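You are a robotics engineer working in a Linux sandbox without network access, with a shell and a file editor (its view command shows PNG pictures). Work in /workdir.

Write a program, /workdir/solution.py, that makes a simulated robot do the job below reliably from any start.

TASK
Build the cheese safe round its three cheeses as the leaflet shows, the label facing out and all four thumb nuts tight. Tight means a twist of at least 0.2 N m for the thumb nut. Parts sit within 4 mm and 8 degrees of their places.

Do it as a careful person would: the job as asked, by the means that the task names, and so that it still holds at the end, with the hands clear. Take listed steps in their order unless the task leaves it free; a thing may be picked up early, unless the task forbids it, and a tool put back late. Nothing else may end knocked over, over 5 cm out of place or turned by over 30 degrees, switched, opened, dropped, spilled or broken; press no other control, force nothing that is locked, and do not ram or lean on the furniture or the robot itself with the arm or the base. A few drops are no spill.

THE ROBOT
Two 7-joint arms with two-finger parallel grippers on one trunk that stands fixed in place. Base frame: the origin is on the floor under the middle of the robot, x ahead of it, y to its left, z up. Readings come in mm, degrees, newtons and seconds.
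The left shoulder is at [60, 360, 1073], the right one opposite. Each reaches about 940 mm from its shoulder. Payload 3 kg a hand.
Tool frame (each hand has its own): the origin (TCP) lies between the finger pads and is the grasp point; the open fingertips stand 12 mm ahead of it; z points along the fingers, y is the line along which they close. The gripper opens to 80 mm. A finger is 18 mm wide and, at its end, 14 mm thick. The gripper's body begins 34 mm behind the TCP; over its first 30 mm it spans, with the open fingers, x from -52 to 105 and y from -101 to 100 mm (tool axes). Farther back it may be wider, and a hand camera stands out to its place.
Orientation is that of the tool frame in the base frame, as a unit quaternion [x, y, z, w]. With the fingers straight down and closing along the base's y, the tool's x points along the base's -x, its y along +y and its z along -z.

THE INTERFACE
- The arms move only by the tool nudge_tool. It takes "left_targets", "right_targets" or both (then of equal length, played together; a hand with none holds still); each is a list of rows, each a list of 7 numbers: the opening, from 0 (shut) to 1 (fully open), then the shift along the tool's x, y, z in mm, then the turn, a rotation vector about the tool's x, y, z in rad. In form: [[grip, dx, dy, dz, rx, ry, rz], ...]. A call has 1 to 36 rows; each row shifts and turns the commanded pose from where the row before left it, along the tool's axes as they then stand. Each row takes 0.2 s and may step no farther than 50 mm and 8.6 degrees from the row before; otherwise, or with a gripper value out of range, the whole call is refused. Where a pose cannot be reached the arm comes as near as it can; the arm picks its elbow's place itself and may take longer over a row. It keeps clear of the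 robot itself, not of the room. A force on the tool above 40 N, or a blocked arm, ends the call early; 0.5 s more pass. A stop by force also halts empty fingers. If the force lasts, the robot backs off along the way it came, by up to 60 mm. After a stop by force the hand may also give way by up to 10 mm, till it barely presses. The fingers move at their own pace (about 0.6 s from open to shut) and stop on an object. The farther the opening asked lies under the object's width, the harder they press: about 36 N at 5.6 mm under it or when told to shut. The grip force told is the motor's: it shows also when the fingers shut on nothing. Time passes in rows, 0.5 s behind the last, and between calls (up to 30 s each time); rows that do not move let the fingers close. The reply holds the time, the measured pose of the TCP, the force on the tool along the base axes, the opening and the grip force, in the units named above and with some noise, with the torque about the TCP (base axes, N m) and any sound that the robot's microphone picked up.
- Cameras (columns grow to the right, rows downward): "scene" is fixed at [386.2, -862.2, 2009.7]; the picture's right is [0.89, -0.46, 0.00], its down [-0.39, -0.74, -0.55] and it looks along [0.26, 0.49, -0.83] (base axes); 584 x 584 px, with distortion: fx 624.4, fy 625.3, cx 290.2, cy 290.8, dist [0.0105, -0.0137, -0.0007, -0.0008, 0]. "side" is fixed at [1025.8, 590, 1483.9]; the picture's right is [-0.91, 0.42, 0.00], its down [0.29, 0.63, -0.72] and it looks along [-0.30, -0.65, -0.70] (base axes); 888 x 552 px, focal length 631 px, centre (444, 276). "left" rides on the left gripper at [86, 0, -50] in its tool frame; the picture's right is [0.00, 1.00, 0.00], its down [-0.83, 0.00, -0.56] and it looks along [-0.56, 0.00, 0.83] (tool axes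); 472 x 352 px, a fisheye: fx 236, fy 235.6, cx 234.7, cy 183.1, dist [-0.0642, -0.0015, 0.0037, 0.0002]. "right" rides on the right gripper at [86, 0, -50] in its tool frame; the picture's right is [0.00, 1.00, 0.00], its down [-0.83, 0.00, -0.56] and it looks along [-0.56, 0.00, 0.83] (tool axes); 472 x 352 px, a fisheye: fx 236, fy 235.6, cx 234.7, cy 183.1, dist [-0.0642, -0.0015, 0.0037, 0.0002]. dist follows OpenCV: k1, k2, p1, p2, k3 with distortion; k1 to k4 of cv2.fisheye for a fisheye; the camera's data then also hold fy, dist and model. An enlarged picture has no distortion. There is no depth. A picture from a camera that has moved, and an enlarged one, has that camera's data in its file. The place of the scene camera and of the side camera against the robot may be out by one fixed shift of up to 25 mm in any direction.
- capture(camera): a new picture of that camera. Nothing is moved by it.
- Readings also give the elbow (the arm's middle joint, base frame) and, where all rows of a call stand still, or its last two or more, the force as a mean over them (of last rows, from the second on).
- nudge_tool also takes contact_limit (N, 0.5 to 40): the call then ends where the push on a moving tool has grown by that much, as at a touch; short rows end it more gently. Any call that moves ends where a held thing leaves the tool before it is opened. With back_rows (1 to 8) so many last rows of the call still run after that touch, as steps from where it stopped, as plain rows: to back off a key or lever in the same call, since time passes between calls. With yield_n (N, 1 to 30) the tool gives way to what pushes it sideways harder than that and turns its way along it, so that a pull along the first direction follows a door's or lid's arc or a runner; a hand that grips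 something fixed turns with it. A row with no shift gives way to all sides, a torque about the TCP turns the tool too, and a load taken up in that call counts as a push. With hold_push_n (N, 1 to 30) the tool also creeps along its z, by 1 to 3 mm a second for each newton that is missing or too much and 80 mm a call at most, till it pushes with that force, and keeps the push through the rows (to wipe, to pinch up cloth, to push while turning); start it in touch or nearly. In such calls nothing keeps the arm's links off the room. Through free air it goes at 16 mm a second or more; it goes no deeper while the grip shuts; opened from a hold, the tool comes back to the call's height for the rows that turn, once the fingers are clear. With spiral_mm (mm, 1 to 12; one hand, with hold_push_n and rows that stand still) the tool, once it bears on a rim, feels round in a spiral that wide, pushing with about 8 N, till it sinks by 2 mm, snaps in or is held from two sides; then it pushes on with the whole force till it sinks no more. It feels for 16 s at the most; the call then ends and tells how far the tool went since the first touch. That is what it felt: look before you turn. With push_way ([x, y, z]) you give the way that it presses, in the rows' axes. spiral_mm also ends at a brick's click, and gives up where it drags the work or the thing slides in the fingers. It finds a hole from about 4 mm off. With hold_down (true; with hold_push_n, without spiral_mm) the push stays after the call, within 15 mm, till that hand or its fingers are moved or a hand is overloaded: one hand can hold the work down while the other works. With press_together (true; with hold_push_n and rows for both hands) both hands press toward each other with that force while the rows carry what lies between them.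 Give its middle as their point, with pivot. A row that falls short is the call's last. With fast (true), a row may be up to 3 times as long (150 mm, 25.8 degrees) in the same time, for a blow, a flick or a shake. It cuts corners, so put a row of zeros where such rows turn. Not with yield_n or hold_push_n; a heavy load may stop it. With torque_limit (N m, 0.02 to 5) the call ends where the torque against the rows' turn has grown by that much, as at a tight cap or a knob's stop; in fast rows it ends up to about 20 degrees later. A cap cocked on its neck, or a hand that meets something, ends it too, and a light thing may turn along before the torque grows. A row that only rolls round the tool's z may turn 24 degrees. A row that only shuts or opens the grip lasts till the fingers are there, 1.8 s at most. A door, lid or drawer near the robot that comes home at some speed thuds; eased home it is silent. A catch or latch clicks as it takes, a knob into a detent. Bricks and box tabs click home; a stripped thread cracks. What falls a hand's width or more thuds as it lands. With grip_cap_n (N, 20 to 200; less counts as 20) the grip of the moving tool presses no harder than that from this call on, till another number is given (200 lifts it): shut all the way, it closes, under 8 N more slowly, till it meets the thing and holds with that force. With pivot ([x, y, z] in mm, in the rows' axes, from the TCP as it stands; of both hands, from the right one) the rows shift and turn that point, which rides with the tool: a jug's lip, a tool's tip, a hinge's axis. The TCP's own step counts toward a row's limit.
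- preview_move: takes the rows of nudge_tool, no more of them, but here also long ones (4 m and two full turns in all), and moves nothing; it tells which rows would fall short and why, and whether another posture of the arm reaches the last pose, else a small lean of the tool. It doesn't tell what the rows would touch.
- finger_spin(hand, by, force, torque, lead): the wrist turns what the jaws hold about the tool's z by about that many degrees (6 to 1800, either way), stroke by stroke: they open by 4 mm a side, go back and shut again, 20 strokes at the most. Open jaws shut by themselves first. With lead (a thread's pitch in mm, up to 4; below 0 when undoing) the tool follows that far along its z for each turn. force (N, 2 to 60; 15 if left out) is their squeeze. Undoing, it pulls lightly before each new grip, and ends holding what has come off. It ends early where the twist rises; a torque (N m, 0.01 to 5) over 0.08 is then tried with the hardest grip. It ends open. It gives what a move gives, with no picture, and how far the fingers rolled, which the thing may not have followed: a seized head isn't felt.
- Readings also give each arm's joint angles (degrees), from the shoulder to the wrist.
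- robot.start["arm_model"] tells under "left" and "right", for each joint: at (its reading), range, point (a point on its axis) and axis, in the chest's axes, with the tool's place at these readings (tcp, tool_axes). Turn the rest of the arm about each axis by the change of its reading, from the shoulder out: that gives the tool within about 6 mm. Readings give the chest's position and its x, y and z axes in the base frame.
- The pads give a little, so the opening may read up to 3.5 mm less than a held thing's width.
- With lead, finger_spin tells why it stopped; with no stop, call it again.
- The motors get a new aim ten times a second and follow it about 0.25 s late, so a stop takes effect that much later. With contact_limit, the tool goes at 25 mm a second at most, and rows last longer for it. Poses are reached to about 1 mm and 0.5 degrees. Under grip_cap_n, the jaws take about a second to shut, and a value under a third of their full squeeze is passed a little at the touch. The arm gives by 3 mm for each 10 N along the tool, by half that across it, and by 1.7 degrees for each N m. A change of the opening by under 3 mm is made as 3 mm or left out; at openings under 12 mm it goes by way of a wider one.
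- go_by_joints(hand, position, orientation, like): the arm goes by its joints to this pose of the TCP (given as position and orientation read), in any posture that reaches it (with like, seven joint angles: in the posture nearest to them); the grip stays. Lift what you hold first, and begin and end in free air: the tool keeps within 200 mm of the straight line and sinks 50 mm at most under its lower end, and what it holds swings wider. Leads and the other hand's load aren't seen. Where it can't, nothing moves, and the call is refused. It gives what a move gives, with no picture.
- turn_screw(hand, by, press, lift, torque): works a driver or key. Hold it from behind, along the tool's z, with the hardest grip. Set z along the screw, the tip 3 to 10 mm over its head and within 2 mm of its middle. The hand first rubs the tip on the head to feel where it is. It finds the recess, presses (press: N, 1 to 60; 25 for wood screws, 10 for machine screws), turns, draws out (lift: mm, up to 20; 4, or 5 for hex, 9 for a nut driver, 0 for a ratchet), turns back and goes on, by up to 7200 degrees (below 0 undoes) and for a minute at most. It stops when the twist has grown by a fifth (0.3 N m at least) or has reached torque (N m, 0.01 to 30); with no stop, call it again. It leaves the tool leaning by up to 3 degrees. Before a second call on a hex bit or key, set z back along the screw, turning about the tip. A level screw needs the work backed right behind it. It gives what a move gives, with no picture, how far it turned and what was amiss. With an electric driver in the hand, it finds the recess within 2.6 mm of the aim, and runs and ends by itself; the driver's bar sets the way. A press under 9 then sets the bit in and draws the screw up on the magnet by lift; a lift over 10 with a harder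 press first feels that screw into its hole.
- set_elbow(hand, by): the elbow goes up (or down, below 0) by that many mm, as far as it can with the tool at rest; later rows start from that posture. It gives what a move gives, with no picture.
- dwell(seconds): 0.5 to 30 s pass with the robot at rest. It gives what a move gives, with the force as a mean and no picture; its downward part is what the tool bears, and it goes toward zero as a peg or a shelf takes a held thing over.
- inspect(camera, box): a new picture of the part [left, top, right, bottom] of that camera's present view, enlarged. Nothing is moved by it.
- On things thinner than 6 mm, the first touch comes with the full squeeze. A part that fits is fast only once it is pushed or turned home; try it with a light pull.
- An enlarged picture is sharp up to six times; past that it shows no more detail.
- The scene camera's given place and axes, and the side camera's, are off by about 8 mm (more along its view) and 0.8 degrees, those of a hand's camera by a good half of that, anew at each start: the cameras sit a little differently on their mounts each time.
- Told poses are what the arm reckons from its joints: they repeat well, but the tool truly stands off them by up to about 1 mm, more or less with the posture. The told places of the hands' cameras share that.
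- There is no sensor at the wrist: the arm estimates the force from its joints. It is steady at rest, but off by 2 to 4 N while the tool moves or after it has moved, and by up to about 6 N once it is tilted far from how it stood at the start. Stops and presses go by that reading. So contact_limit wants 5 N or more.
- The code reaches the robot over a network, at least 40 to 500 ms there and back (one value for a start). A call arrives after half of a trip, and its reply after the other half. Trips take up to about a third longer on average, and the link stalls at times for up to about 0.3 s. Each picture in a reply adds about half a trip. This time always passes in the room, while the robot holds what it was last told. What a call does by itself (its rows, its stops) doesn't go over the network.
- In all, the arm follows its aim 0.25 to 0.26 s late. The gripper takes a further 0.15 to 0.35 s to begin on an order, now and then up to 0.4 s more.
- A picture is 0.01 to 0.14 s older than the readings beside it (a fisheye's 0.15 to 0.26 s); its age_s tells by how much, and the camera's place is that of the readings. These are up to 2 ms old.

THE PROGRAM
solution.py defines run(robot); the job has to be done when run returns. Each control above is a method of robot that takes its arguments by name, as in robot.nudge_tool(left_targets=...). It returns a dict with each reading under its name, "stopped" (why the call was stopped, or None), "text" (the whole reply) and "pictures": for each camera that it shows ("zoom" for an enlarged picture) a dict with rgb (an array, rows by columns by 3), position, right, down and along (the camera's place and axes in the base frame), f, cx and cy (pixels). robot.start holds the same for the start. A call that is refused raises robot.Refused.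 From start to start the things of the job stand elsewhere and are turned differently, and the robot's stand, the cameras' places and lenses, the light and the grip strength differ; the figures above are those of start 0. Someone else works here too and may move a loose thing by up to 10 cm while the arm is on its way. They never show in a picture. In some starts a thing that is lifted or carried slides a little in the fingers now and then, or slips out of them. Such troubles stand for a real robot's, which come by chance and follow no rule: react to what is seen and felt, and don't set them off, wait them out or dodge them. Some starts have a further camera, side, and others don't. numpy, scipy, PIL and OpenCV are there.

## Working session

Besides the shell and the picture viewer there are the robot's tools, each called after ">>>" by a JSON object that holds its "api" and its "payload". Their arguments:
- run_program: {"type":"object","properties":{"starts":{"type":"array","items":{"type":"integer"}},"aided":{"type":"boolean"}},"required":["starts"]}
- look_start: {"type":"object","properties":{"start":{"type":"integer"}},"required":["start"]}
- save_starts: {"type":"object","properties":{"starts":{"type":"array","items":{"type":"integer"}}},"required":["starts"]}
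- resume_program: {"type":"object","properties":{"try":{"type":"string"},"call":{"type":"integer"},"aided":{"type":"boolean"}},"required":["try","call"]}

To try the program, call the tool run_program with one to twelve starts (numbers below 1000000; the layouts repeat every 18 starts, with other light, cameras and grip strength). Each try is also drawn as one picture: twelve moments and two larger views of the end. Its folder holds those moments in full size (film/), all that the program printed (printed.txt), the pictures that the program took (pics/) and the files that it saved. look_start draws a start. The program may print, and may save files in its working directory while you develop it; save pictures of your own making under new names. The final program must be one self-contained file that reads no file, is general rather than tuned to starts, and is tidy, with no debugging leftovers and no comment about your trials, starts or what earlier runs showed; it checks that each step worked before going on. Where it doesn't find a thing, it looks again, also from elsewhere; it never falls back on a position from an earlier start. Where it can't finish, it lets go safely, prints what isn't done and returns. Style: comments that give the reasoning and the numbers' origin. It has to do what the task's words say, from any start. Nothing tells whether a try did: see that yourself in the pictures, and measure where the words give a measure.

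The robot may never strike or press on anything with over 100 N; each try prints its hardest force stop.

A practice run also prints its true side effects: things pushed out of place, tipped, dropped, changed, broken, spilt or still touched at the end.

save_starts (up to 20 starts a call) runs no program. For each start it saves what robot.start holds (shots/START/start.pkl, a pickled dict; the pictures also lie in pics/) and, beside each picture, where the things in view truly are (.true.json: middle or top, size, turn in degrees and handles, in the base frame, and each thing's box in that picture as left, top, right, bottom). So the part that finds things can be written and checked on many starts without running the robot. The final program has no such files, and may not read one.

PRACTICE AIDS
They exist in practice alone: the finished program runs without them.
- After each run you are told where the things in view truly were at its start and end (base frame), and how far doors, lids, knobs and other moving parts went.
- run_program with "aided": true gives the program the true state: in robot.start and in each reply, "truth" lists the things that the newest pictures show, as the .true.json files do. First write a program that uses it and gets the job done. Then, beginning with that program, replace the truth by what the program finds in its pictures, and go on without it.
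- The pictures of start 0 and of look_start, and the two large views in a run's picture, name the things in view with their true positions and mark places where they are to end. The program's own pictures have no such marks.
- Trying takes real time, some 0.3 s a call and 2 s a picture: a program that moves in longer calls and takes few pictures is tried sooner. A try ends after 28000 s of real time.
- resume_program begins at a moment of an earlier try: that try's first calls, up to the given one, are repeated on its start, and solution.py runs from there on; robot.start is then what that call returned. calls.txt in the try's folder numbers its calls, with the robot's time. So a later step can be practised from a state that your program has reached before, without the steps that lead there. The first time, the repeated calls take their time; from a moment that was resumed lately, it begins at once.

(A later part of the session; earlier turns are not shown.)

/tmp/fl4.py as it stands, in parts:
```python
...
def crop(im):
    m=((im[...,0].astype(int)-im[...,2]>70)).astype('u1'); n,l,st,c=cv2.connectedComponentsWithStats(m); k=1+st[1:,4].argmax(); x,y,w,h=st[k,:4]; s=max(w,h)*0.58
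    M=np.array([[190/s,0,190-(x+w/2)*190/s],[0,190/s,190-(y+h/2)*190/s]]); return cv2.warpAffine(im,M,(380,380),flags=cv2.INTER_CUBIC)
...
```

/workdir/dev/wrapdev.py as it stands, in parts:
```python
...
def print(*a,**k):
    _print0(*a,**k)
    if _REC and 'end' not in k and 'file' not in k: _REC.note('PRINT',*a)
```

```bash
cd /workdir; dev/lg 022_start64 13 15 190 | grep -v 'make_out wide.*sup 0.[0-3]' | head -230
```

```text
[259 502] ===== 13 short panel
[261 509] play l8 [727.4 244.4 900.8 179.87 -34.69 -0.04] w19.5 g0.0 F[-1.2 1.5 0.2] r20 [ 630. -540. 1020.1 179.77 -0.23 -0. ] w19.5 g0.1 F[-0.5 0.8 -2.3] 
[262 509] fit short panel sup 0.90 d [ 0.66 -1.49 0.15 0.01 -0.06 -0.33] at [807.03 242.82 748.46 -0.81 0.07]
[263 510] play l1 [737.2 243.5 887.5 179.16 -35.02 -0.39] w19.5 g0.0 F[-0.5 -0.9 0. ] 
[264 512] play l7 [754. 243.5 864.5 178.92 -35.28 0.02] w19.5 g0.0 F[-3.2 1.2 2. ] CL7 
[265 514] play l1 [754. 243.6 864.6 179.14 -35.02 0.33] w6.5 g38.8 F[-2.6 0.1 0.7] 
[266 516] play l8 [753.9 244. 895.8 179.19 -35.03 0.46] w4.9 g39.3 F[-0.7 1.1 -2.6] CL10 
[268 520] stopped nudge_tool stopped in row 12 (left hand): the held thing left the tool; the commanded pose is now the measured one
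[268 520] play l31 [634.1 248.9 893.7 130.34 -34.9 -0.25] w0.0 g27.4 F[-0.5 -1.6 -0.8] 
[268 520] PRINT Starting the step again: stopped in row 12 (left hand): the held thing left the tool; the commanded pose is now the measured one.
[269 521] play l2 [634.2 248.8 893.6 130.63 -34.9 -0.16] w0.0 g27.3 F[-1.9 -2.5 -0.6] r2 [ 629.7 -539.9 1020.1 179.89 -0.23 -0. ] w19.5 g0.1 F[-0.1 1.8 0.2] 
[270 523] play l1 [634.2 248.8 893.6 130.63 -34.9 -0.16] w19.0 g0.1 F[-1.8 -2.5 -0.5] 
[271 526] play l10 [634.1 248. 938.6 130.63 -34.9 -0.16] w19.0 g0.0 F[-3.3 -0.5 -0.6] CL12 
[273 529] play l9 [ 640.9 470.3 1020.9 179.77 -0.11 -0. ] w19.0 g0.1 F[-1.3 -0.3 0.3] 
[275 535] play l8 [ 632.4 176. 1009.5 221.33 0.54 -0.2 ] w79.8 g0.0 F[-1.7 0.3 -2.2] 
[277 540] play l14 [ 643.2 252.1 1009.6 121.18 0.1 0.06] w79.8 g0.0 F[-0.6 -1.5 -1.6] 
[279 544] play l14 [ 715.5 226.1 1010. 21.09 -0.04 -0.23] w79.8 g0.1 F[-1.7 1.7 -0.2] 
[280 544] make_out wide short panel sup 0.61 middle [681.21 242.76 804.44] yaw -22 tilt 9 up [0.08 0.14 0.99]
[281 548] play l3 [727. 264.1 933.6 24.24 0.23 0.54] w79.8 g0.1 F[-1.7 -0.4 0.3] 
[283 552] play l14 [652.9 284.3 934.5 124.56 -0.21 0.15] w79.8 g0.0 F[-1.3 -1.1 0.7] 
[285 556] play l14 [645.2 207.4 934.3 224.05 -0.21 0.09] w79.8 g0.0 F[-0.9 0.6 0.7] 
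[286 556] make_out close short panel sup 0.70 middle [681.39 241.77 806.17] yaw -22 tilt 9 up [0.08 0.13 0.99]
[287 560] play l8 [ 639.8 469.9 1020.1 180.11 -0.11 -0.11] w79.8 g0.1 F[-1.6 0.3 0.5] 
[290 567] play l10 [595.2 265.1 882.2 149.57 -48.76 -11.46] w19.2 g0.1 F[-1.4 -0.9 0.6] 
[291 568] play l1 [604.4 262.1 874. 150.26 -49.06 -11.23] w19.2 g0.0 F[-1.2 0.9 0.6] 
[292 571] play l8 [629. 255.7 853.5 149.44 -49.05 -11.88] w19.2 g0.1 F[-1.3 0.9 -0.6] CL7 
[293 572] play l1 [628.9 255.9 853.4 149.84 -49.26 -11.49] w6.5 g38.7 F[-1.3 1.4 -0.2] 
[294 575] play l8 [628.8 254.8 884.9 149.5 -49.09 -11.73] w6.5 g38.8 F[-0.2 0.1 -3.8] CL10 
[296 582] play l28 [760.3 -70.1 881.7 89.94 -45.33 0.06] w6.5 g39.4 F[ 0.2 -0.1 1. ] 
[297 583] STOP
[297 583] play l6 [760.2 -70. 881.7 89.85 -45.33 -0.15] w6.5 g39.0 F[-0.6 -1.9 -0.1] CL7 
[298 584] play l1 [760.3 -70.2 887.4 89.7 -45.08 -0.3 ] w6.5 g39.1 F[ 0.3 -0.2 -1.5] 
[299 587] play r9 [ 735.1 -205. 963.8 204.82 -0.05 -0.22] w19.5 g0.1 F[-0.7 -0.8 -0.5] 
[301 590] play r10 [ 760.3 -140.2 934.3 270.33 -0.32 0.33] w19.5 g0.0 F[-1.9 -1.7 -1.1] 
[302 590] fit short panel sup 0.60 d [-0.43 0.32 -0.1 0.37 0.41 0.19] at [ 760.97 -119.48 773.87 -89.9 0.82]
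[303 592] play r1 [ 758.4 -149.1 913.9 269.84 -0.73 0.73] w19.5 g0.0 F[-1.5 -1.4 -0.4] 
[304 594] play r7 [ 759.8 -148.9 888.4 270.33 -0.73 0.57] w19.5 g0.1 F[-0.3 0.4 -0.1] CL7 
[305 596] play r1 [ 759.7 -149. 888.4 270.17 -0.73 0.57] w6.5 g38.8 F[-0.2 0.5 -0.2] 
[306 597] play l1 [760.2 -70.4 887.9 90.02 -44.9 -0.17] w19.5 g0.1 F[-1. -0.5 0.3] 
[307 599] play l3 [760.1 -39.4 919.1 90. -44.87 0. ] w19.5 g0.0 F[-0.4 -0.9 -3.2] 
[309 607] stopped nudge_tool stopped in row 36 (right hand): the held thing left the tool; the commanded pose is now the measured one
[309 607] play r37 [ 646.5 -578.8 1037.7 181.15 -0.34 0.35] w0.0 g27.4 F[ 0. 0.2 -0.2] l14 [ 640.2 471.1 1020.2 179.89 0.11 -0.11] w19.5 g0.1 F[-1.9 -0.1 0.1] thud
[309 607] PRINT Starting the step again: stopped in row 36 (right hand): the held thing left the tool; the commanded pose is now the measured one.
[310 609] play l2 [ 640.2 471. 1020.2 179.89 0.11 -0.11] w19.5 g0.0 F[-1.9 -0.2 0.1] r2 [ 646.6 -578.8 1037.6 181.15 -0.23 0.23] w0.0 g27.3 F[ 0.3 0.8 -1.3] thud
[311 610] play r1 [ 646.6 -578.8 1037.6 181.15 -0.23 0.23] w19.0 g0.0 F[ 0.3 0.8 -1.3] 
[312 613] play r10 [ 645.9 -578.8 1082.5 181.15 -0.23 0.23] w19.0 g0.1 F[-1.1 0.4 -0.3] CL12 
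[313 616] play r13 [ 662. -530.2 1029.6 105.53 -0.16 0.02] w80.1 g0.0 F[-1.4 -0.9 -0.7] 
[315 621] play r15 [ 629.5 -599.6 1070.2 205.54 0.11 -0.03] w80.1 g0.1 F[-1. -0.5 -0.4] 
[317 625] play r14 [ 703.9 -619.8 1089.7 305.23 -0.2 -0.11] w80.1 g0.0 F[-0.4 0.8 -0.3] 
[318 625] make_out wide short panel sup 0.48 middle [ 554.16 -668.91 801.64] yaw 90 tilt 0 up [0. 0. 1.]
[319 658] play r7 [ 574. -715.3 931.2 293.16 -0.09 0.35] w80.1 g0.1 F[-0.5 0.3 -1.2] 
[321 662] play r14 [ 505.5 -680.4 930.6 192.74 0.11 -0.01] w80.1 g0.1 F[-1.4 -0.8 -1.4] 
[323 667] play r17 [ 551.8 -618.6 1031.1 93.32 -0.24 0.09] w80.1 g0.1 F[-0.5 -0.1 -1.2] 
[324 667] make_out close short panel sup 0.27 middle [ 552.3 -669.52 801.45] yaw 90 tilt 0 up [ 0. -0. 1.]
[324 667] make_out wide short panel sup 0.41 middle [ 536.85 -732.81 801.43] yaw 99 tilt 0 up [0. 0. 1.]
[325 677] play r4 [ 539.5 -682.8 931.2 86.76 0.09 -0.24] w80.1 g0.1 F[ 0.1 0.6 -0.6] 
[327 681] play r14 [ 487. -739.3 931.3 186.88 0.11 -0.12] w80.1 g0.0 F[-0.6 -0.3 -0.3] 
[329 685] play r14 [ 551.3 -780.1 931.3 287.09 0.2 -0.28] w80.1 g0.1 F[-1.4 0.5 0.8] 
[330 685] make_out close short panel sup 0.27 middle [ 537.15 -738.99 801.8 ] yaw 89 tilt 0 up [0. 0. 1.]
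[330 685] make_out wide short panel sup 0.40 middle [ 502.62 -740.68 801.6 ] yaw 165 tilt 0 up [ 0. -0. 1.]
[330 685] make_out wide short panel sup 0.42 middle [ 555.51 -730.7 801.54] yaw 92 tilt 0 up [ 0. -0. 1.]
[331 697] play r2 [ 572. -777.9 932.2 287.98 -0.04 0.25] w80.1 g0.1 F[-0.5 0.1 -1.5] 
[333 702] play r14 [ 505.9 -738.2 931.5 188.38 0.02 0.23] w80.1 g0.0 F[-0.9 -0.7 0.4] 
[335 706] play r14 [ 557.1 -680.3 931.8 88.38 0.08 0.08] w80.1 g0.1 F[-1.8 -0.8 -1. ] 
[336 706] make_out close short panel sup 0.33 middle [ 557.89 -744.92 801.13] yaw 90 tilt 0 up [ 0. -0. 1.]
[337 713] play l8 [ 590.1 250.5 1080.2 180.11 -0.11 0. ] w79.8 g0.1 F[-2.2 2.4 -1. ] r18 [ 609.9 -259.1 1079.8 180.11 0. 0.11] w80.1 g0.0 F[-0.7 -1.2 -0.4] 
[340 717] play r11 [ 740.2 -330.4 1010. 109.95 0.16 -0.03] w80.1 g0.1 F[-0.1 0.1 0.1] 
[341 720] play l9 [ 660. -20.5 1019.9 180.11 -0.11 0. ] w79.8 g0.1 F[-0.7 0.6 -0.6] 
[344 724] play l14 [ 719.9 90.6 1010. 90.08 -0.16 0.32] w79.8 g0.0 F[-1.5 -1.1 1.1] r11 [ 679.4 -480.1 1029.2 180. -0.23 -0.11] w80.1 g0.0 F[-0.4 0.1 -1. ] 
[347 729] play l8 [ 721.4 329.9 1010. 109.79 -0.07 0.09] w79.8 g0.0 F[-3.1 0.2 2. ] r14 [ 759.8 -330.1 1009.9 269.92 0.08 -0.24] w80.1 g0.1 F[-0.2 -1.1 -1.3] 
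[349 729] make_out wide short panel sup 0.55 middle [ 796.48 -184.9 802.14] yaw -146 tilt 6 up [-0. -0.1 0.99]
[350 741] play r10 [ 827.6 -207. 932.1 338.32 0.13 -0.09] w80.1 g0.0 F[-0.9 -0.8 0.2] l10 [ 640.5 470.5 1020.8 180. -0.23 -0.34] w79.8 g0.0 F[-1.8 -0.5 0.4] 
[352 745] play r14 [ 770.8 -227.4 932. 238.31 -0.04 0.16] w80.1 g0.1 F[ 0.2 -0.5 -0.7] 
[354 750] play r14 [ 758.9 -151.1 932.5 138.16 -0.11 -0.04] w80.1 g0.0 F[-0.8 1.1 -0.9] 
[355 750] make_out close short panel sup 0.43 middle [ 799.49 -184.97 799.82] yaw -145 tilt 1 up [ 0.01 -0.01 1. ]
[355 750] make_out wide short panel sup 0.43 middle [ 803.27 -191.81 801.77] yaw 35 tilt 0 up [0. 0. 1.]
[356 760] play r2 [ 766.2 -158.7 931.6 137.8 -0.11 -0.04] w80.1 g0.0 F[0.2 0.3 0.8] 
[358 765] play r14 [ 776.3 -233.9 931. 237.64 0.14 -0.47] w80.1 g0.2 F[ 0.7 -1.6 -0.3] 
[360 769] play r14 [ 827.4 -215.4 932.2 337.99 0.13 -0.09] w80.1 g0.1 F[ 0.1 -1.3 -0.5] 
[361 769] make_out close short panel sup 0.32 middle [ 799.78 -184.6 801.47] yaw 35 tilt 0 up [0. 0. 1.]
[361 769] make_out wide short panel sup 0.45 middle [ 799.21 -185.19 801.29] yaw 35 tilt 9 up [-0. 0.15 0.99]
[362 781] play r2 [ 827.2 -206.7 931.6 338.44 0.13 -0.09] w80.1 g0.1 F[-0.1 -0.4 -1.7] 
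[364 785] play r14 [ 772.9 -227.9 931.3 238.31 -0.06 -0.1 ] w80.1 g0.0 F[-0.8 -0.4 -0.3] 
[366 789] play r14 [ 761.7 -151.9 931.2 138.42 0.06 -0.47] w80.1 g0.0 F[-1.2 0.3 -0.9] 
[367 789] make_out close short panel sup 0.32 middle [ 800.24 -185.47 801.01] yaw 34 tilt 0 up [-0. 0. 1.]
[368 796] play r10 [ 661. -529.5 1031.6 105.11 -0. 0. ] w80.1 g0.1 F[-1. 0.3 -0.7] 
[370 800] play r15 [ 630. -599.8 1070. 205.65 -0. 0. ] w80.1 g0.2 F[ 0.2 0. -1.2] 
[372 804] play r14 [ 704.1 -619.8 1089.3 305.49 -0.05 -0.41] w80.1 g0.0 F[-0.5 0. -1.1] 
[373 804] make_out wide short panel sup 0.44 middle [ 543.82 -663.03 801.3 ] yaw 103 tilt 0 up [0. 0. 1.]
[374 838] play r9 [ 563.9 -708.3 931.1 292.84 0.22 0.29] w80.1 g0.0 F[-0.6 0.3 0. ] 
[376 842] play r14 [ 494.9 -674.4 930.7 192.86 0.11 -0.01] w80.1 g0.2 F[ 0.5 -1. -1.4] 
[378 847] play r17 [ 541.7 -612.7 1031.3 93.08 -0.16 0. ] w80.1 g0.1 F[-1.2 -1.1 -0.6] 
[379 847] make_out close short panel sup 0.22 middle [ 543.2 -662.71 808.69] yaw 90 tilt 8 up [ 0.14 -0.03 0.99]
[379 847] make_out wide short panel sup 0.48 middle [ 554.43 -668.24 801.46] yaw 90 tilt 0 up [-0. 0. 1.]
[380 866] play r2 [ 552. -618. 1031.4 93.24 -0.16 0. ] w80.1 g0.1 F[-0.7 -0.3 -0.5] 
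[382 871] play r17 [ 505. -678.9 930.9 192.74 -0.14 -0.22] w80.1 g0.0 F[-1.3 0.6 -0.8] 
[384 875] play r14 [ 574.2 -714.3 931.4 292.84 -0.35 -0.09] w80.1 g0.0 F[-1.6 -1. -0.3] 
[385 875] make_out close short panel sup 0.26 middle [ 552.16 -660.83 801.81] yaw 90 tilt 0 up [ 0. -0. 1.]
[385 875] make_out wide short panel sup 0.48 middle [ 554.43 -668.24 801.45] yaw 90 tilt 0 up [-0. 0. 1.]
[386 882] play r2 [ 574. -714.2 931.4 293.26 0.19 0.13] w80.1 g0.0 F[-1.7 -1.8 -1. ] 
[388 886] play r14 [ 505.5 -679. 931.7 193.1 -0.1 0.13] w80.1 g0.0 F[ 0.2 -1.3 -0.5] 
[390 891] play r17 [ 552.3 -618.4 1030.6 93. 0.08 0.08] w80.1 g0.0 F[-0.9 -2.1 1.1] 
[391 891] make_out close short panel sup 0.27 middle [ 552.42 -668.01 801.47] yaw 90 tilt 0 up [-0. -0. 1.]
[392 898] play l7 [ 581.9 290.3 1080.7 200.04 0.13 0.09] w79.8 g0.0 F[-2.2 -0.9 -0.3] r18 [ 601.4 -219.5 1080.5 199.92 -0.23 0.04] w80.1 g0.0 F[-0.6 -1.4 -0.6] 
[395 902] play r11 [ 732.1 -290.4 1009.7 130.31 -0.1 0.21] w80.1 g0.0 F[-0.8 -0.2 -1.1] 
[396 905] play l9 [ 651.7 19.5 1019.2 200.04 0.25 0.07] w79.8 g0.1 F[-0.6 -1. -1.4] 
[399 910] play l14 [ 712.6 129.8 1010.4 109.95 0.16 -0.03] w79.8 g0.1 F[-0.8 1.7 -1.4] r11 [ 672. -439.7 1009.5 199.7 -0.04 -0.23] w80.1 g0.1 F[-0.5 -1.2 -0.9] 
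[402 914] play l8 [ 712.2 370.4 1010.3 130.1 0.1 0.05] w79.8 g0.1 F[-1.5 0.2 0.9] r14 [ 751.3 -289.7 1009.6 290.11 -0.19 -0.13] w80.1 g0.2 F[-0.1 -0.9 -0.8] 
[404 914] make_out wide short panel sup 0.57 middle [ 801.03 -189.11 811.63] yaw -144 tilt 7 up [-0.01 -0.12 0.99]
[405 928] play r7 [ 828.5 -212. 942. 337.85 0.16 -0.2 ] w80.1 g0.0 F[-0.2 -0.5 -0.5] l8 [ 639.8 470.2 1019.7 179.89 -0.34 0.11] w79.8 g0.0 F[-0.8 -1.9 -0.6] 
[407 932] play r14 [ 773.9 -231.2 942.1 238.15 -0.1 0.06] w80.1 g0.1 F[-0.2 -0.5 -1.9] 
[409 936] play r14 [ 763.6 -155.7 941.9 137.91 0.07 0.15] w80.1 g0.0 F[-0.4 -1.9 -1.3] 
[410 936] make_out close short panel sup 0.69 middle [ 800.13 -185.55 809.49] yaw -145 tilt 7 up [ 0. -0.12 0.99]
[411 941] play r12 [ 791.2 -206.7 907.6 214.62 0.03 -7.22] w18.7 g0.1 F[0. 0.5 1.3] 
[412 942] play r1 [ 789.8 -204.8 888. 214.61 -0.08 -7.18] w18.7 g0.0 F[ 0.4 -0.3 -0.7] 
[413 944] play r7 [ 787.1 -202.8 861.9 214.62 0.03 -7.22] w18.7 g0.0 F[ 0.7 0.3 -1.3] CL7 
[414 946] play r1 [ 787.1 -202.7 862.1 214.51 0.04 -7.22] w6.0 g39.0 F[ 0.7 0.4 -1.1] 
[415 948] play r8 [ 787.2 -203. 894.5 214.62 0.03 -7.22] w6.5 g38.9 F[-1.3 -1.1 -3.1] CL10 
[417 957] play r38 [ 652.5 -579.6 1035.6 181.26 -0. 0. ] w6.5 g39.2 F[ 0.4 -0.7 -1. ] 
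[418 957] fit short panel right sup 0.83 d [ 0. 0.13 0. -0.13 0. -0.04] at [-20.51 -0.13 114.52 -0.13 -0.02 0.03]
[418 957] endface foot 14.949999999999957 [-0. -0. -1.5 -0. -0.29 -0. ] at [-0.48 -0.39 -1.97 -0.13 -0.3 0.03]
[419 957] fit base sup 0.65 d [ 0.38 -0.46 0.52 0. 0.02 0.05] at [ 671.25 -440.22 740.52 -88.66 0.02]
[420 957] fit post top sup 1.00 d [ 0.49 -0.72 0.01 -0. -0. 0.1 ] at [ 604. -537.55 884.53 1.44 0. ]
[421 957] fit post top sup 0.97 d [-0.07 -0.39 -0.11 -0.01 0.01 -0.21] at [ 743.85 -533.62 884.41 91.14 0.01]
[422 962] play r5 [ 646.3 -535.1 1004.5 181.96 -4.12 0.19] w6.5 g39.0 F[-0.4 1. -1.3] 
[423 964] play r7 [ 645.7 -535.9 996.8 181.96 -4.12 0.19] w6.5 g39.0 F[ 0.5 -1.2 -0.7] CL6 
[424 964] moved 0.00
[425 966] play r2 [ 645.8 -535.8 995.2 181.72 -2.98 0.04] w6.5 g38.7 F[ 0.4 -0.1 -1.1] CL6 
[426 968] play r6 [ 651. -536.4 991. 181.6 -0.35 -0.11] w6.5 g38.9 F[-0.2 -0.7 -0.9] CL6 
[427 968] moved 0.00
[428 970] play r7 [ 652.3 -535.4 983.1 181.95 -0.23 0.12] w6.5 g39.0 F[ 0.2 -0.4 -1. ] CL6 
[429 970] moved 0.00
[430 976] play r22 [ 653.1 -535.4 882.1 181.95 0.23 -0.23] w6.5 g38.7 F[-0.5 0. 0.2] CL7 
[431 978] play r8 [ 653.2 -535.9 875.2 182.06 0.35 0.11] w6.5 g38.5 F[-0.8 0.5 3.4] CL6 
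[432 980] play r1 [ 653. -535.4 873. 182.06 0.35 0.11] w19.5 g0.2 F[ 0.4 -0.3 -0.6] 
[433 981] play r3 [ 652.9 -535.6 917.5 182.06 0.35 0.11] w19.5 g0.1 F[-0.5 -0.7 -1.6] 
[434 984] play r13 [ 674.2 -534.6 944.9 271.13 -0.16 0. ] w19.5 g0.0 F[ 0.2 -1.5 -0.1] 
[435 984] fit short panel sup 0.60 d [-1.67 -0.16 0.51 -0.24 0.68 0.19] at [ 675.15 -535. 761.03 -178.46 0.72]
[435 984] ===== 14 short panel
[436 986] play l2 [ 639.9 470. 1019.8 179.89 -0.23 0.11] w79.8 g0.1 F[-3.2 0.8 0.4] 
[439 992] play l9 [727.6 192.4 900.3 179.47 -35.02 -0.17] w19.2 g0.1 F[-1. 0. 0.8] r13 [ 630.1 -539.4 1019.9 179.77 -0.23 0.34] w19.5 g0.1 F[ 0.5 -0.1 -1.2] 
[440 992] fit short panel sup 0.18 d [ 2.62 -0.69 0.07 0. 0.02 0.09] at [808.68 191.61 748.2 -0.41 0.02]
[440 992] PRINT Starting the step again: the short panel isn't where it was.
[441 994] play l2 [727.6 192.4 900.4 179.47 -35.02 -0.17] w19.2 g0.0 F[-1. -0.1 0.8] r2 [ 630.1 -539.4 1019.9 179.89 -0.11 0.34] w19.5 g0.1 F[ 0.4 0. -1.1] 
[443 997] play l8 [ 639.6 470.4 1020.1 179.89 -0.11 -0.11] w19.2 g0.1 F[-2.1 -0.9 -0.3] 
[445 1003] play l9 [ 769.8 158.4 1010.4 222.56 -0.11 0.04] w80.1 g0.0 F[-0.8 1.1 -0.5] 
[447 1007] play l14 [ 779.5 235.1 1010.6 122.36 0.06 -0.1 ] w80.1 g0.1 F[-1.3 -1.2 0.1] 
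[449 1011] play l14 [ 817.4 218. 1010.2 22.37 -0. 0. ] w80.1 g0.0 F[-1.3 0.5 -0.3] 
[451 1041] play l22 [ 590.2 250.2 1080.9 179.89 -0.11 0.23] w80.1 g0.0 F[-1.2 -0.4 0.8] r9 [ 609.8 -260.1 1080.2 180. 0.23 -0.11] w79.8 g0.0 F[0.7 0.3 0. ] 
[454 1045] play r11 [ 739.7 -330.4 1009.7 110.2 -0.04 0.25] w79.8 g0.1 F[ 0.1 0.8 -0.1] 
[455 1048] play l9 [ 659.8 -19.5 1019.6 180. 0.34 -0.11] w80.1 g0.1 F[-1.9 -0.1 -0.9] 
[458 1052] play l14 [ 720.1 89.6 1010.1 90. 0.08 -0.08] w80.1 g0.1 F[-2.3 0.1 1. ] r11 [ 680.6 -479.6 1010.1 179.77 0.11 -0.11] w79.8 g0.0 F[-0.6 -1.6 0.3] 
[461 1057] play l8 [ 720.1 330.5 1010.3 109.95 -0.07 0.09] w80.1 g0.1 F[-2.9 -0.5 -0.5] r14 [ 759.6 -330. 1010.5 270. 0.32 0.16] w79.8 g0.1 F[-0.1 -0.7 0.2] 
[464 1092] play l12 [ 817.1 217.6 1009.9 22.26 0.11 -0.02] w80.1 g0.1 F[-0.2 -0.5 2.6] r13 [ 629.3 -540.7 1019.4 179.66 -0.23 -0.34] w79.8 g0.1 F[0.4 0.6 0.1] 
[466 1096] play l14 [ 779.7 234.4 1010.3 122.36 0.06 -0.1 ] w80.1 g0.1 F[-0.4 1. -0.1] 
[468 1100] play l14 [ 768.9 158.1 1009.5 222.56 0.11 -0.04] w80.1 g0.0 F[-0.1 0.2 -0.1] 
[470 1130] play l8 [ 581.9 290.1 1080.1 199.92 0.15 0.21] w80.1 g0.0 F[-1.9 -1.5 1.8] r10 [ 601.2 -219.5 1079.3 200.15 0.27 0.19] w79.8 g0.0 F[-0.1 -0.6 -0.5] 
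[473 1134] play r11 [ 731.8 -289.8 1009.5 129.95 -0.01 -0.26] w79.8 g0.0 F[-0.6 -2.8 -1.2] 
[474 1137] play l9 [ 652.2 19.8 1019.4 200.15 -0.02 -0.11] w80.1 g0.0 F[-1.7 0.1 0.8] 
[477 1142] play l14 [ 712. 129.7 1010. 109.79 -0.03 -0.16] w80.1 g0.0 F[-3.4 0.4 1.2] r11 [ 672.7 -439.2 1010.4 200.15 -0.02 -0.11] w79.8 g0.0 F[ 0.3 -0.9 0.4] 
[480 1146] play l8 [ 712.5 370. 1010.6 130.1 0.01 0.26] w80.1 g0.1 F[-1.8 0.1 0.7] r14 [ 751.9 -289.9 1010.2 290.2 -0.16 0.03] w79.8 g0.0 F[-1.3 -1. -1.2] 
[482 1146] EXC Traceback (most recent call last):
[482 1146] PRINT 
[483 1179] play l2 [ 712.6 369.9 1010.5 130.1 0.01 0.26] w80.1 g0.2 F[-1.7 0.1 0.7] r2 [ 751.9 -290. 1010.2 290.11 -0.23 0.12] w79.8 g0.1 F[-1.2 -1.1 -1.2] 
[484 1181] play l8 [ 640.2 470.3 1020.3 179.77 -0. 0. ] w80.1 g0.1 F[-1.3 -0.1 0.8] 
[485 1185] play r15 [ 629.8 -540.3 1021.3 179.77 -0. 0.23] w79.8 g0.2 F[-1. 0.9 -1.6] 
```

```bash
cd /workdir; ls runs/022_start62/ov | sed -n 1,200p | tr '\n' ' '; echo; for r in runs/022_* runs/021_*; do echo -n "$(basename $r): "; awk '/=====/{s=$4} /fit base sup/{printf "%s:%s ", s, $6}' $r/log.txt; echo; done | cut -c1-330
```

```text
0022_roof.jpg 0029_hold_roof.jpg 0034_roof.jpg 0036_base.jpg 0043_base.jpg 0045_rack.jpg 0051_hold_rack.jpg 0052_base.jpg 0054_hold_rack.jpg 0055_base.jpg 0058_hold_rack.jpg 0061_rack.jpg 0063_rack.jpg 0071_base.jpg 0073_goat.jpg 0079_hold_goat.jpg 0080_base.jpg 0085_goat.jpg 0087_ashed.jpg 0093_hold_ashed.jpg 0094_base.jpg 0096_hold_ashed.jpg 0097_base.jpg 0102_ashed.jpg 0103_base.jpg 0105_ashed.jpg 0107_washed.jpg 0113_hold_washed.jpg 0114_base.jpg 0119_washed.jpg 0121_post.jpg 0128_hold_post.jpg 0130_base.jpg 0139_post.jpg 0141_post.jpg 0161_found_post.jpg 0164_post.jpg 0170_hold_post.jpg 0172_base.jpg 0183_post.jpg 0185_post.jpg 0192_hold_post.jpg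 0197_post.jpg 0200_post.jpg 0220_found_post.jpg 0222_post.jpg 0228_hold_post.jpg 0230_base.jpg 0239_post.jpg 0241_post.jpg 0262_found_post.jpg 0265_post.jpg 0272_hold_post.jpg 0274_base.jpg 0283_post.jpg 0288_long.jpg 0299_long.jpg 0307_long.jpg 0308_base.jpg 0309_post.jpg 0310_post.jpg 0324_long.jpg 0327_short.jpg 0338_short.jpg 0347_short.jpg 0348_base.jpg 0349_post.jpg 0350_post.jpg 0358_short.jpg 0359_base.jpg 0372_found_base.jpg 0379_short.jpg 0393_found_short.jpg 0414_found_base.jpg 0426_found_short.jpg 0444_found_short.jpg 0446_nut.jpg 0453_hold_nut.jpg 0458_nut.jpg 0460_nut.jpg 0467_hold_nut.jpg 0472_nut.jpg 0474_nut.jpg 0481_hold_nut.jpg 0486_nut.jpg 0488_nut.jpg 0495_hold_nut.jpg 0500_nut.jpg 0521_found_short.jpg 0539_short.jpg 0547_short.jpg 0548_base.jpg 0549_post.jpg 0550_post.jpg 0564_short.jpg 0569_short.jpg 0580_short.jpg 0589_short.jpg 0590_base.jpg 0591_post.jpg 0592_post.jpg 0606_short.jpg 0609_labelled.jpg 0620_labelled.jpg 0628_labelled.jpg 0629_base.jpg 0630_post.jpg 0631_post.jpg 0645_labelled.jpg 0648_base.jpg 0650_roof.jpg 0656_hold_roof.jpg 0659_hold_roof.jpg 0664_roof.jpg 0666_nut.jpg 0672_hold_nut.jpg 0673_roof.jpg 0677_rod.jpg 0690_hold_nut.jpg 0691_roof.jpg 0708_found_roof.jpg 0722_found_nut.jpg 0725_nut.jpg 
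022_start59: 
022_start60: 
022_start61: 
022_start62: 
022_start63: 
022_start64: 
022_start65: 
022_start66: 
022_start67: 
022_start68: 
022_start69: 
022_start70: 
021_start33: 
021_start34: 
021_start35: 
021_start43: 
021_start50: 
021_start52: 
021_start53: 
021_start54: 
021_start55: 
021_start56: 
021_start57: 
021_start58: 
```

```bash
cd /workdir; ls runs/022_start64 runs/022_start64/ov | tr '\n' ' '; grep -n "fit base sup" runs/022_start59/log.txt | head -3; dev/lg 022_start64 12 13 190 | head -60
```

```text
runs/022_start64: calls.txt ck00.pkl ck01.pkl ck02.pkl ck03.pkl ck04.pkl ck05.pkl ck06.pkl ck07.pkl ck08.pkl ck09.pkl ck10.pkl ck11.pkl ck12.pkl ck13.pkl ck14.pkl film.png log.txt ov printed.txt solution.py  runs/022_start64/ov: 0021_roof.jpg 0028_hold_roof.jpg 0033_roof.jpg 0035_rack.jpg 0041_hold_rack.jpg 0042_base.jpg 0044_hold_rack.jpg 0045_base.jpg 0048_hold_rack.jpg 0050_hold_rack.jpg 0053_hold_rack.jpg 0056_rack.jpg 0058_rack.jpg 0066_base.jpg 0068_goat.jpg 0074_hold_goat.jpg 0075_base.jpg 0077_hold_goat.jpg 0078_base.jpg 0083_goat.jpg 0085_ashed.jpg 0091_hold_ashed.jpg 0092_base.jpg 0097_ashed.jpg 0099_washed.jpg 0105_hold_washed.jpg 0106_base.jpg 0111_washed.jpg 0113_post.jpg 0119_hold_post.jpg 0121_base.jpg 0130_post.jpg 0132_post.jpg 0138_hold_post.jpg 0140_base.jpg 0149_post.jpg 0151_post.jpg 0158_hold_post.jpg 0163_post.jpg 0166_post.jpg 0172_hold_post.jpg 0174_base.jpg 0181_post.jpg 0183_post.jpg 0190_hold_post.jpg 0195_post.jpg 0198_post.jpg 0205_hold_post.jpg 0207_base.jpg 0216_post.jpg 0223_long.jpg 0234_long.jpg 0242_long.jpg 0243_base.jpg 0244_post.jpg 0245_post.jpg 0259_long.jpg 0262_short.jpg 0286_found_short.jpg 0302_short.jpg 0324_found_short.jpg 0330_found_short.jpg 0336_found_short.jpg 0355_found_short.jpg 0361_found_short.jpg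 0367_found_short.jpg 0379_found_short.jpg 0385_found_short.jpg 0391_found_short.jpg 0410_found_short.jpg 0418_short.jpg 0419_base.jpg 0420_post.jpg 0421_post.jpg 0435_short.jpg 0440_short.jpg [216 419] ===== 12 long panel
[217 426] play r27 [ 629.8 -541.2 1019.6 179.89 -0.11 -0. ] w39.0 g0.1 F[-0.2 1.3 -1. ] 
[219 430] play l2 [ 640.2 469.6 1020.6 179.54 0.11 0.23] w39.0 g0.1 F[-1.8 -1.2 -1.2] 
[222 436] play l7 [698. 297.1 892.7 178.95 -44.92 -0.43] w19.0 g0.0 F[ 0.1 -0.2 0.9] r2 [ 629.8 -540.7 1019.9 180. 0.11 -0.11] w39.0 g0.0 F[-0.1 -0.2 -0.6] 
[223 436] fit long panel sup 0.86 d [-3.44 -1.94 -0.5 -0.02 -0.07 -0.82] at [803.26 294.39 747.98 -1.28 0.07]
[224 438] play l1 [704.6 296.5 883.7 178.63 -44.92 -0.32] w19.0 g0.0 F[-2.2 0.2 2. ] 
[225 440] play l8 [727.9 296.2 862.6 178.51 -45.18 0. ] w19.0 g0.1 F[-2.1 2.2 1.4] CL7 
[226 442] play l1 [727.8 296.3 862.6 178.45 -45.18 -0.15] w6.5 g38.9 F[-2.4 0.8 0.3] 
[227 444] play l8 [728.5 296.1 893.8 178.51 -45.03 0. ] w6.5 g38.6 F[-1.9 0.7 -0.3] CL10 
[229 453] play l35 [778.9 -45. 885.3 89.68 -45.41 -0.13] w6.5 g38.9 F[-1.9 -2. -0.3] 
[230 455] play l7 [779.4 -45.1 864.7 89.89 -45.41 -0.04] w6.5 g38.8 F[ 1.3 -0.1 -1. ] CL7 
[231 458] play r9 [ 753.9 -229.5 940.2 204.96 0.35 0.51] w19.0 g0.0 F[-1.1 0.2 -0.4] 
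[233 461] play r10 [ 779.7 -165.4 910.3 270. 0.41 0.24] w19.0 g0.1 F[-1.4 -0.9 -0.9] 
[234 461] fit long panel sup 0.69 d [3.36 1.12 0.01 0.6 0.61 0.06] at [ 780.48 -124.4 750.42 -90.01 0.7 ]
[235 463] play r1 [ 779.3 -169.5 890.3 269.84 -0.24 0.89] w19.0 g0.0 F[-1.3 -0.2 -0.7] 
[236 465] play r7 [ 779.8 -170.6 865.1 269.84 -0.65 0.49] w19.0 g0.0 F[-0.3 0.8 -0.5] CL7 
[237 466] play r1 [ 779.6 -170.4 864.8 270. -0.73 0.24] w6.5 g38.7 F[-1.3 0.7 -0.7] 
[238 468] play l1 [779.9 -44.8 865. 89.88 -45.23 0.12] w19.5 g0.1 F[-0.5 -0.4 -0.5] 
[239 469] play l3 [780.1 -13.3 896.7 90.04 -45.15 0.11] w19.5 g0.1 F[ 0.5 0. -1.4] 
[241 475] play r24 [ 786.3 -481.9 1035.9 271.38 -0.08 0.08] w6.5 g39.3 F[-0.1 1.3 -1.9] l17 [ 638.8 469.7 1021.5 179.88 -0.34 -0.23] w19.5 g0.1 F[-2.9 -0.8 -0.2] 
[242 475] fit long panel right sup 0.87 d [ 0. 0.11 0. -0.12 -0. -0.11] at [-44.54 -0.11 114.96 -0.12 0.42 0.11]
[242 475] endface foot 14.799999999999958 [-0. -0. -0.8 0. -0.64 -0. ] at [-0.38 -0.26 -1.17 -0.12 -0.21 0.11]
[243 475] fit base sup 0.68 d [ 0.12 0.53 0.7 -0.15 0.14 -0.05] at [ 671.7 -439.84 740.7 -88.7 0.2 ]
[244 475] fit post top sup 1.00 d [ 0.28 -0.24 -0.2 -0.01 -0. 0.66] at [ 744.07 -532.94 884.5 91.96 0.01]
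[245 475] fit post top sup 1.00 d [-0.82 0.46 0.03 -0. -0. 0.07] at [ 740.37 -343.72 884.73 -178.64 0. ]
[246 479] play r5 [ 742.9 -488.9 1004.7 271.23 -3.08 0.52] w6.5 g38.7 F[-1.3 -0.8 -0.4] 
[247 482] play r7 [ 742.7 -488.1 996.2 271.14 -3. 0.11] w6.5 g39.2 F[-1.4 0.9 -0.8] CL6 
[248 482] moved 0.05
[249 484] play r2 [ 743.3 -488.7 996.9 271.14 -2.35 0.1 ] w6.5 g38.3 F[-1.2 0.9 -1.1] CL6 
[250 485] play r5 [ 742.6 -485.9 991.6 271.14 -0.4 0.25] w6.5 g38.9 F[-1. 1.5 -0.5] CL6 
[251 485] moved 0.05
[252 488] play r7 [ 742.9 -484.7 983.9 271.13 0.33 0.32] w6.5 g38.9 F[-1. -0.2 -1.2] CL6 
[253 488] moved 0.20
[254 494] play r22 [ 742.9 -483. 883.2 271.13 0.41 0.24] w6.5 g38.7 F[-0.8 0. -0.6] CL7 
[255 496] play r8 [ 743.4 -483.4 875.5 271.14 -0.4 0.25] w6.5 g39.2 F[-0.4 -1.8 2.3] CL6 
[256 498] play r1 [ 743.4 -483. 875.4 271.14 -0.4 0.25] w19.5 g0.0 F[ 0.5 0.4 -1.1] 
[257 500] play r3 [ 742.9 -482.2 918.5 271.21 0.16 0.16] w19.5 g0.0 F[-0.8 0.5 -0.7] 
[258 502] play r9 [ 740.9 -438.5 945.3 331.4 0.31 -0.28] w19.5 g0.0 F[-0.1 -2. -1.2] 
[259 502] fit long panel sup 0.62 d [-2.07 2.01 0.73 -0.01 0.06 -0.09] at [ 743.65 -436.14 761.44 -88.8 0.06]
```

View /workdir/runs/022_start64/film.png

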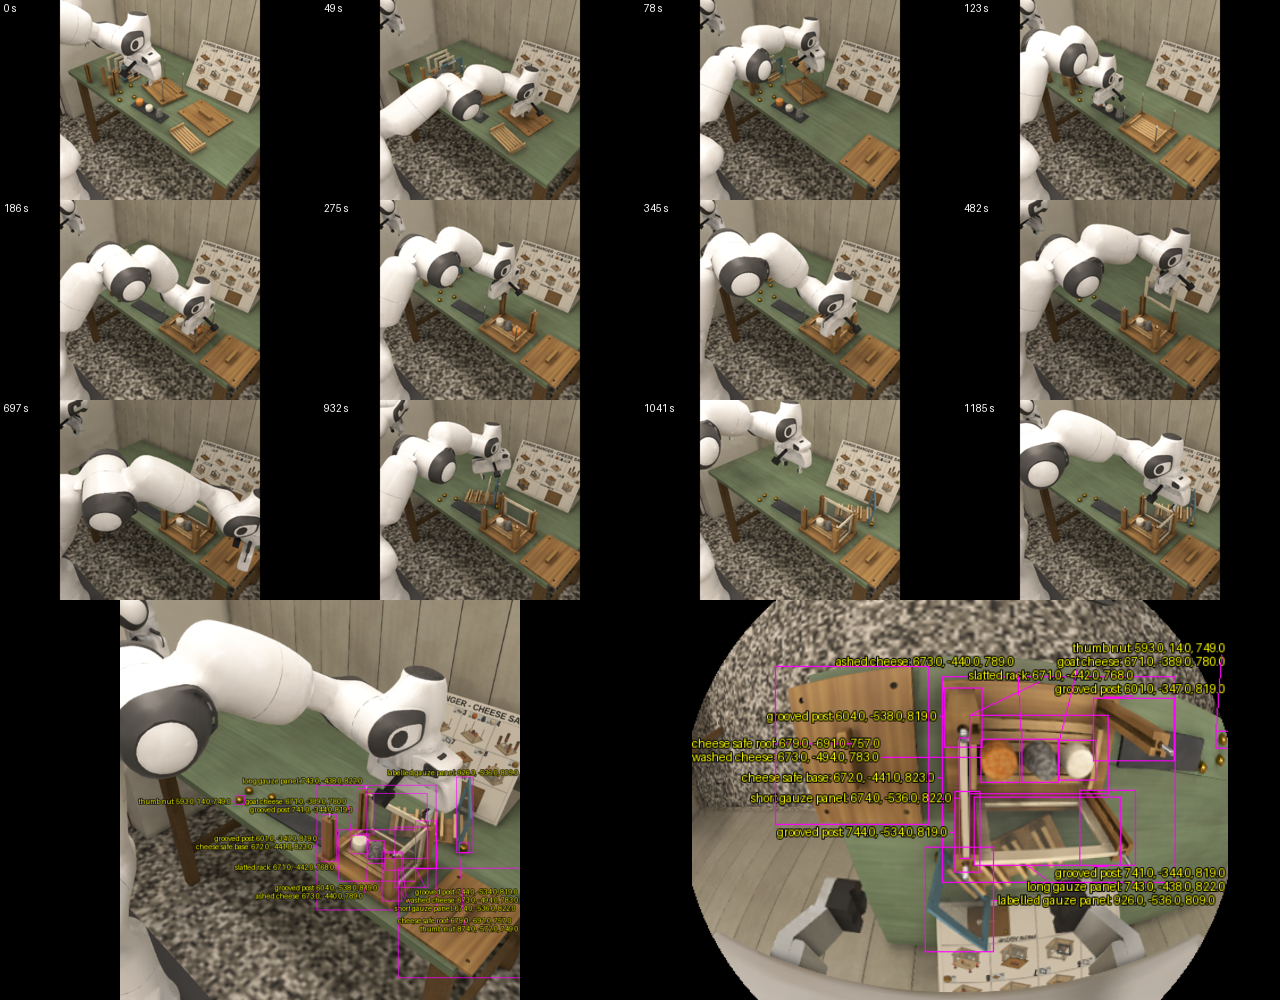

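```bash
cd /workdir; python3 - <<'E'
from PIL import Image
import glob
fs=['0262_short','0286_found_short','0302_short','0355_found_short','0410_found_short','0440_short']
ims=[Image.open(f'runs/022_start64/ov/{f}.jpg') for f in fs]
print([i.size for i in ims])
W=1500
rows=[]
ims=[i.resize((int(i.width*330/i.height),330)) for i in ims]
out=Image.new('RGB',(W,330*5))
x=y=0
for i in ims:
    if x+i.width>W: x=0;y+=330
    out.paste(i,(x,y)); x+=i.width
out.crop((0,0,W,y+330)).save('/tmp/a.png')
E
grep -n "stand" dev/shapes.py dev/finder.py dev/routes.py | head -20
```

```text
[(472, 472), (1416, 472), (944, 472), (1416, 472), (1416, 472), (472, 472)]
dev/shapes.py:9:TABLE_AREA = ((550, -750), (990, 550))   # its usable part; the leaflet stands behind
dev/shapes.py:18:SLATE_TOP, STAND_FLOOR = 8.0, 8.0   # what the cheeses and the panels stand on at first
dev/shapes.py:65:    """Points on the faces of boxes and turned bodies; they stand for them in clearance checks."""
dev/shapes.py:141:    def __init__(self, standing):
dev/shapes.py:142:        half = standing.high[0]
dev/shapes.py:145:        super().__init__(standing.boxes, [(ring[i - 1], ring[i]) for ring in rings for i in range(4)],
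dev/shapes.py:146:                         spacing=4.0, colour=standing.colour)
dev/shapes.py:228:    "stand": Shape([block(53, 34, 0, 32)]),     # the piece of the stand under one panel
dev/finder.py:244:            if other.kind != "stand" and (distances < inset - depth).sum() > spared:
dev/finder.py:254:        heights += [other.place[2] + (STAND_FLOOR if other.kind == "stand" else high[2])
dev/finder.py:279:    if guess.kind in PANELS:    # it can't stand on anything high
dev/finder.py:302:    """Where a missing part may be, standing or toppled, likeliest first."""
dev/finder.py:313:    if not part.has_fallen:     # right below, in its slot or seat, it hardly stands out
dev/routes.py:129:    points to pass 4 mm over the table, and 8 mm over or 15 mm beside all that stands on it."""
```

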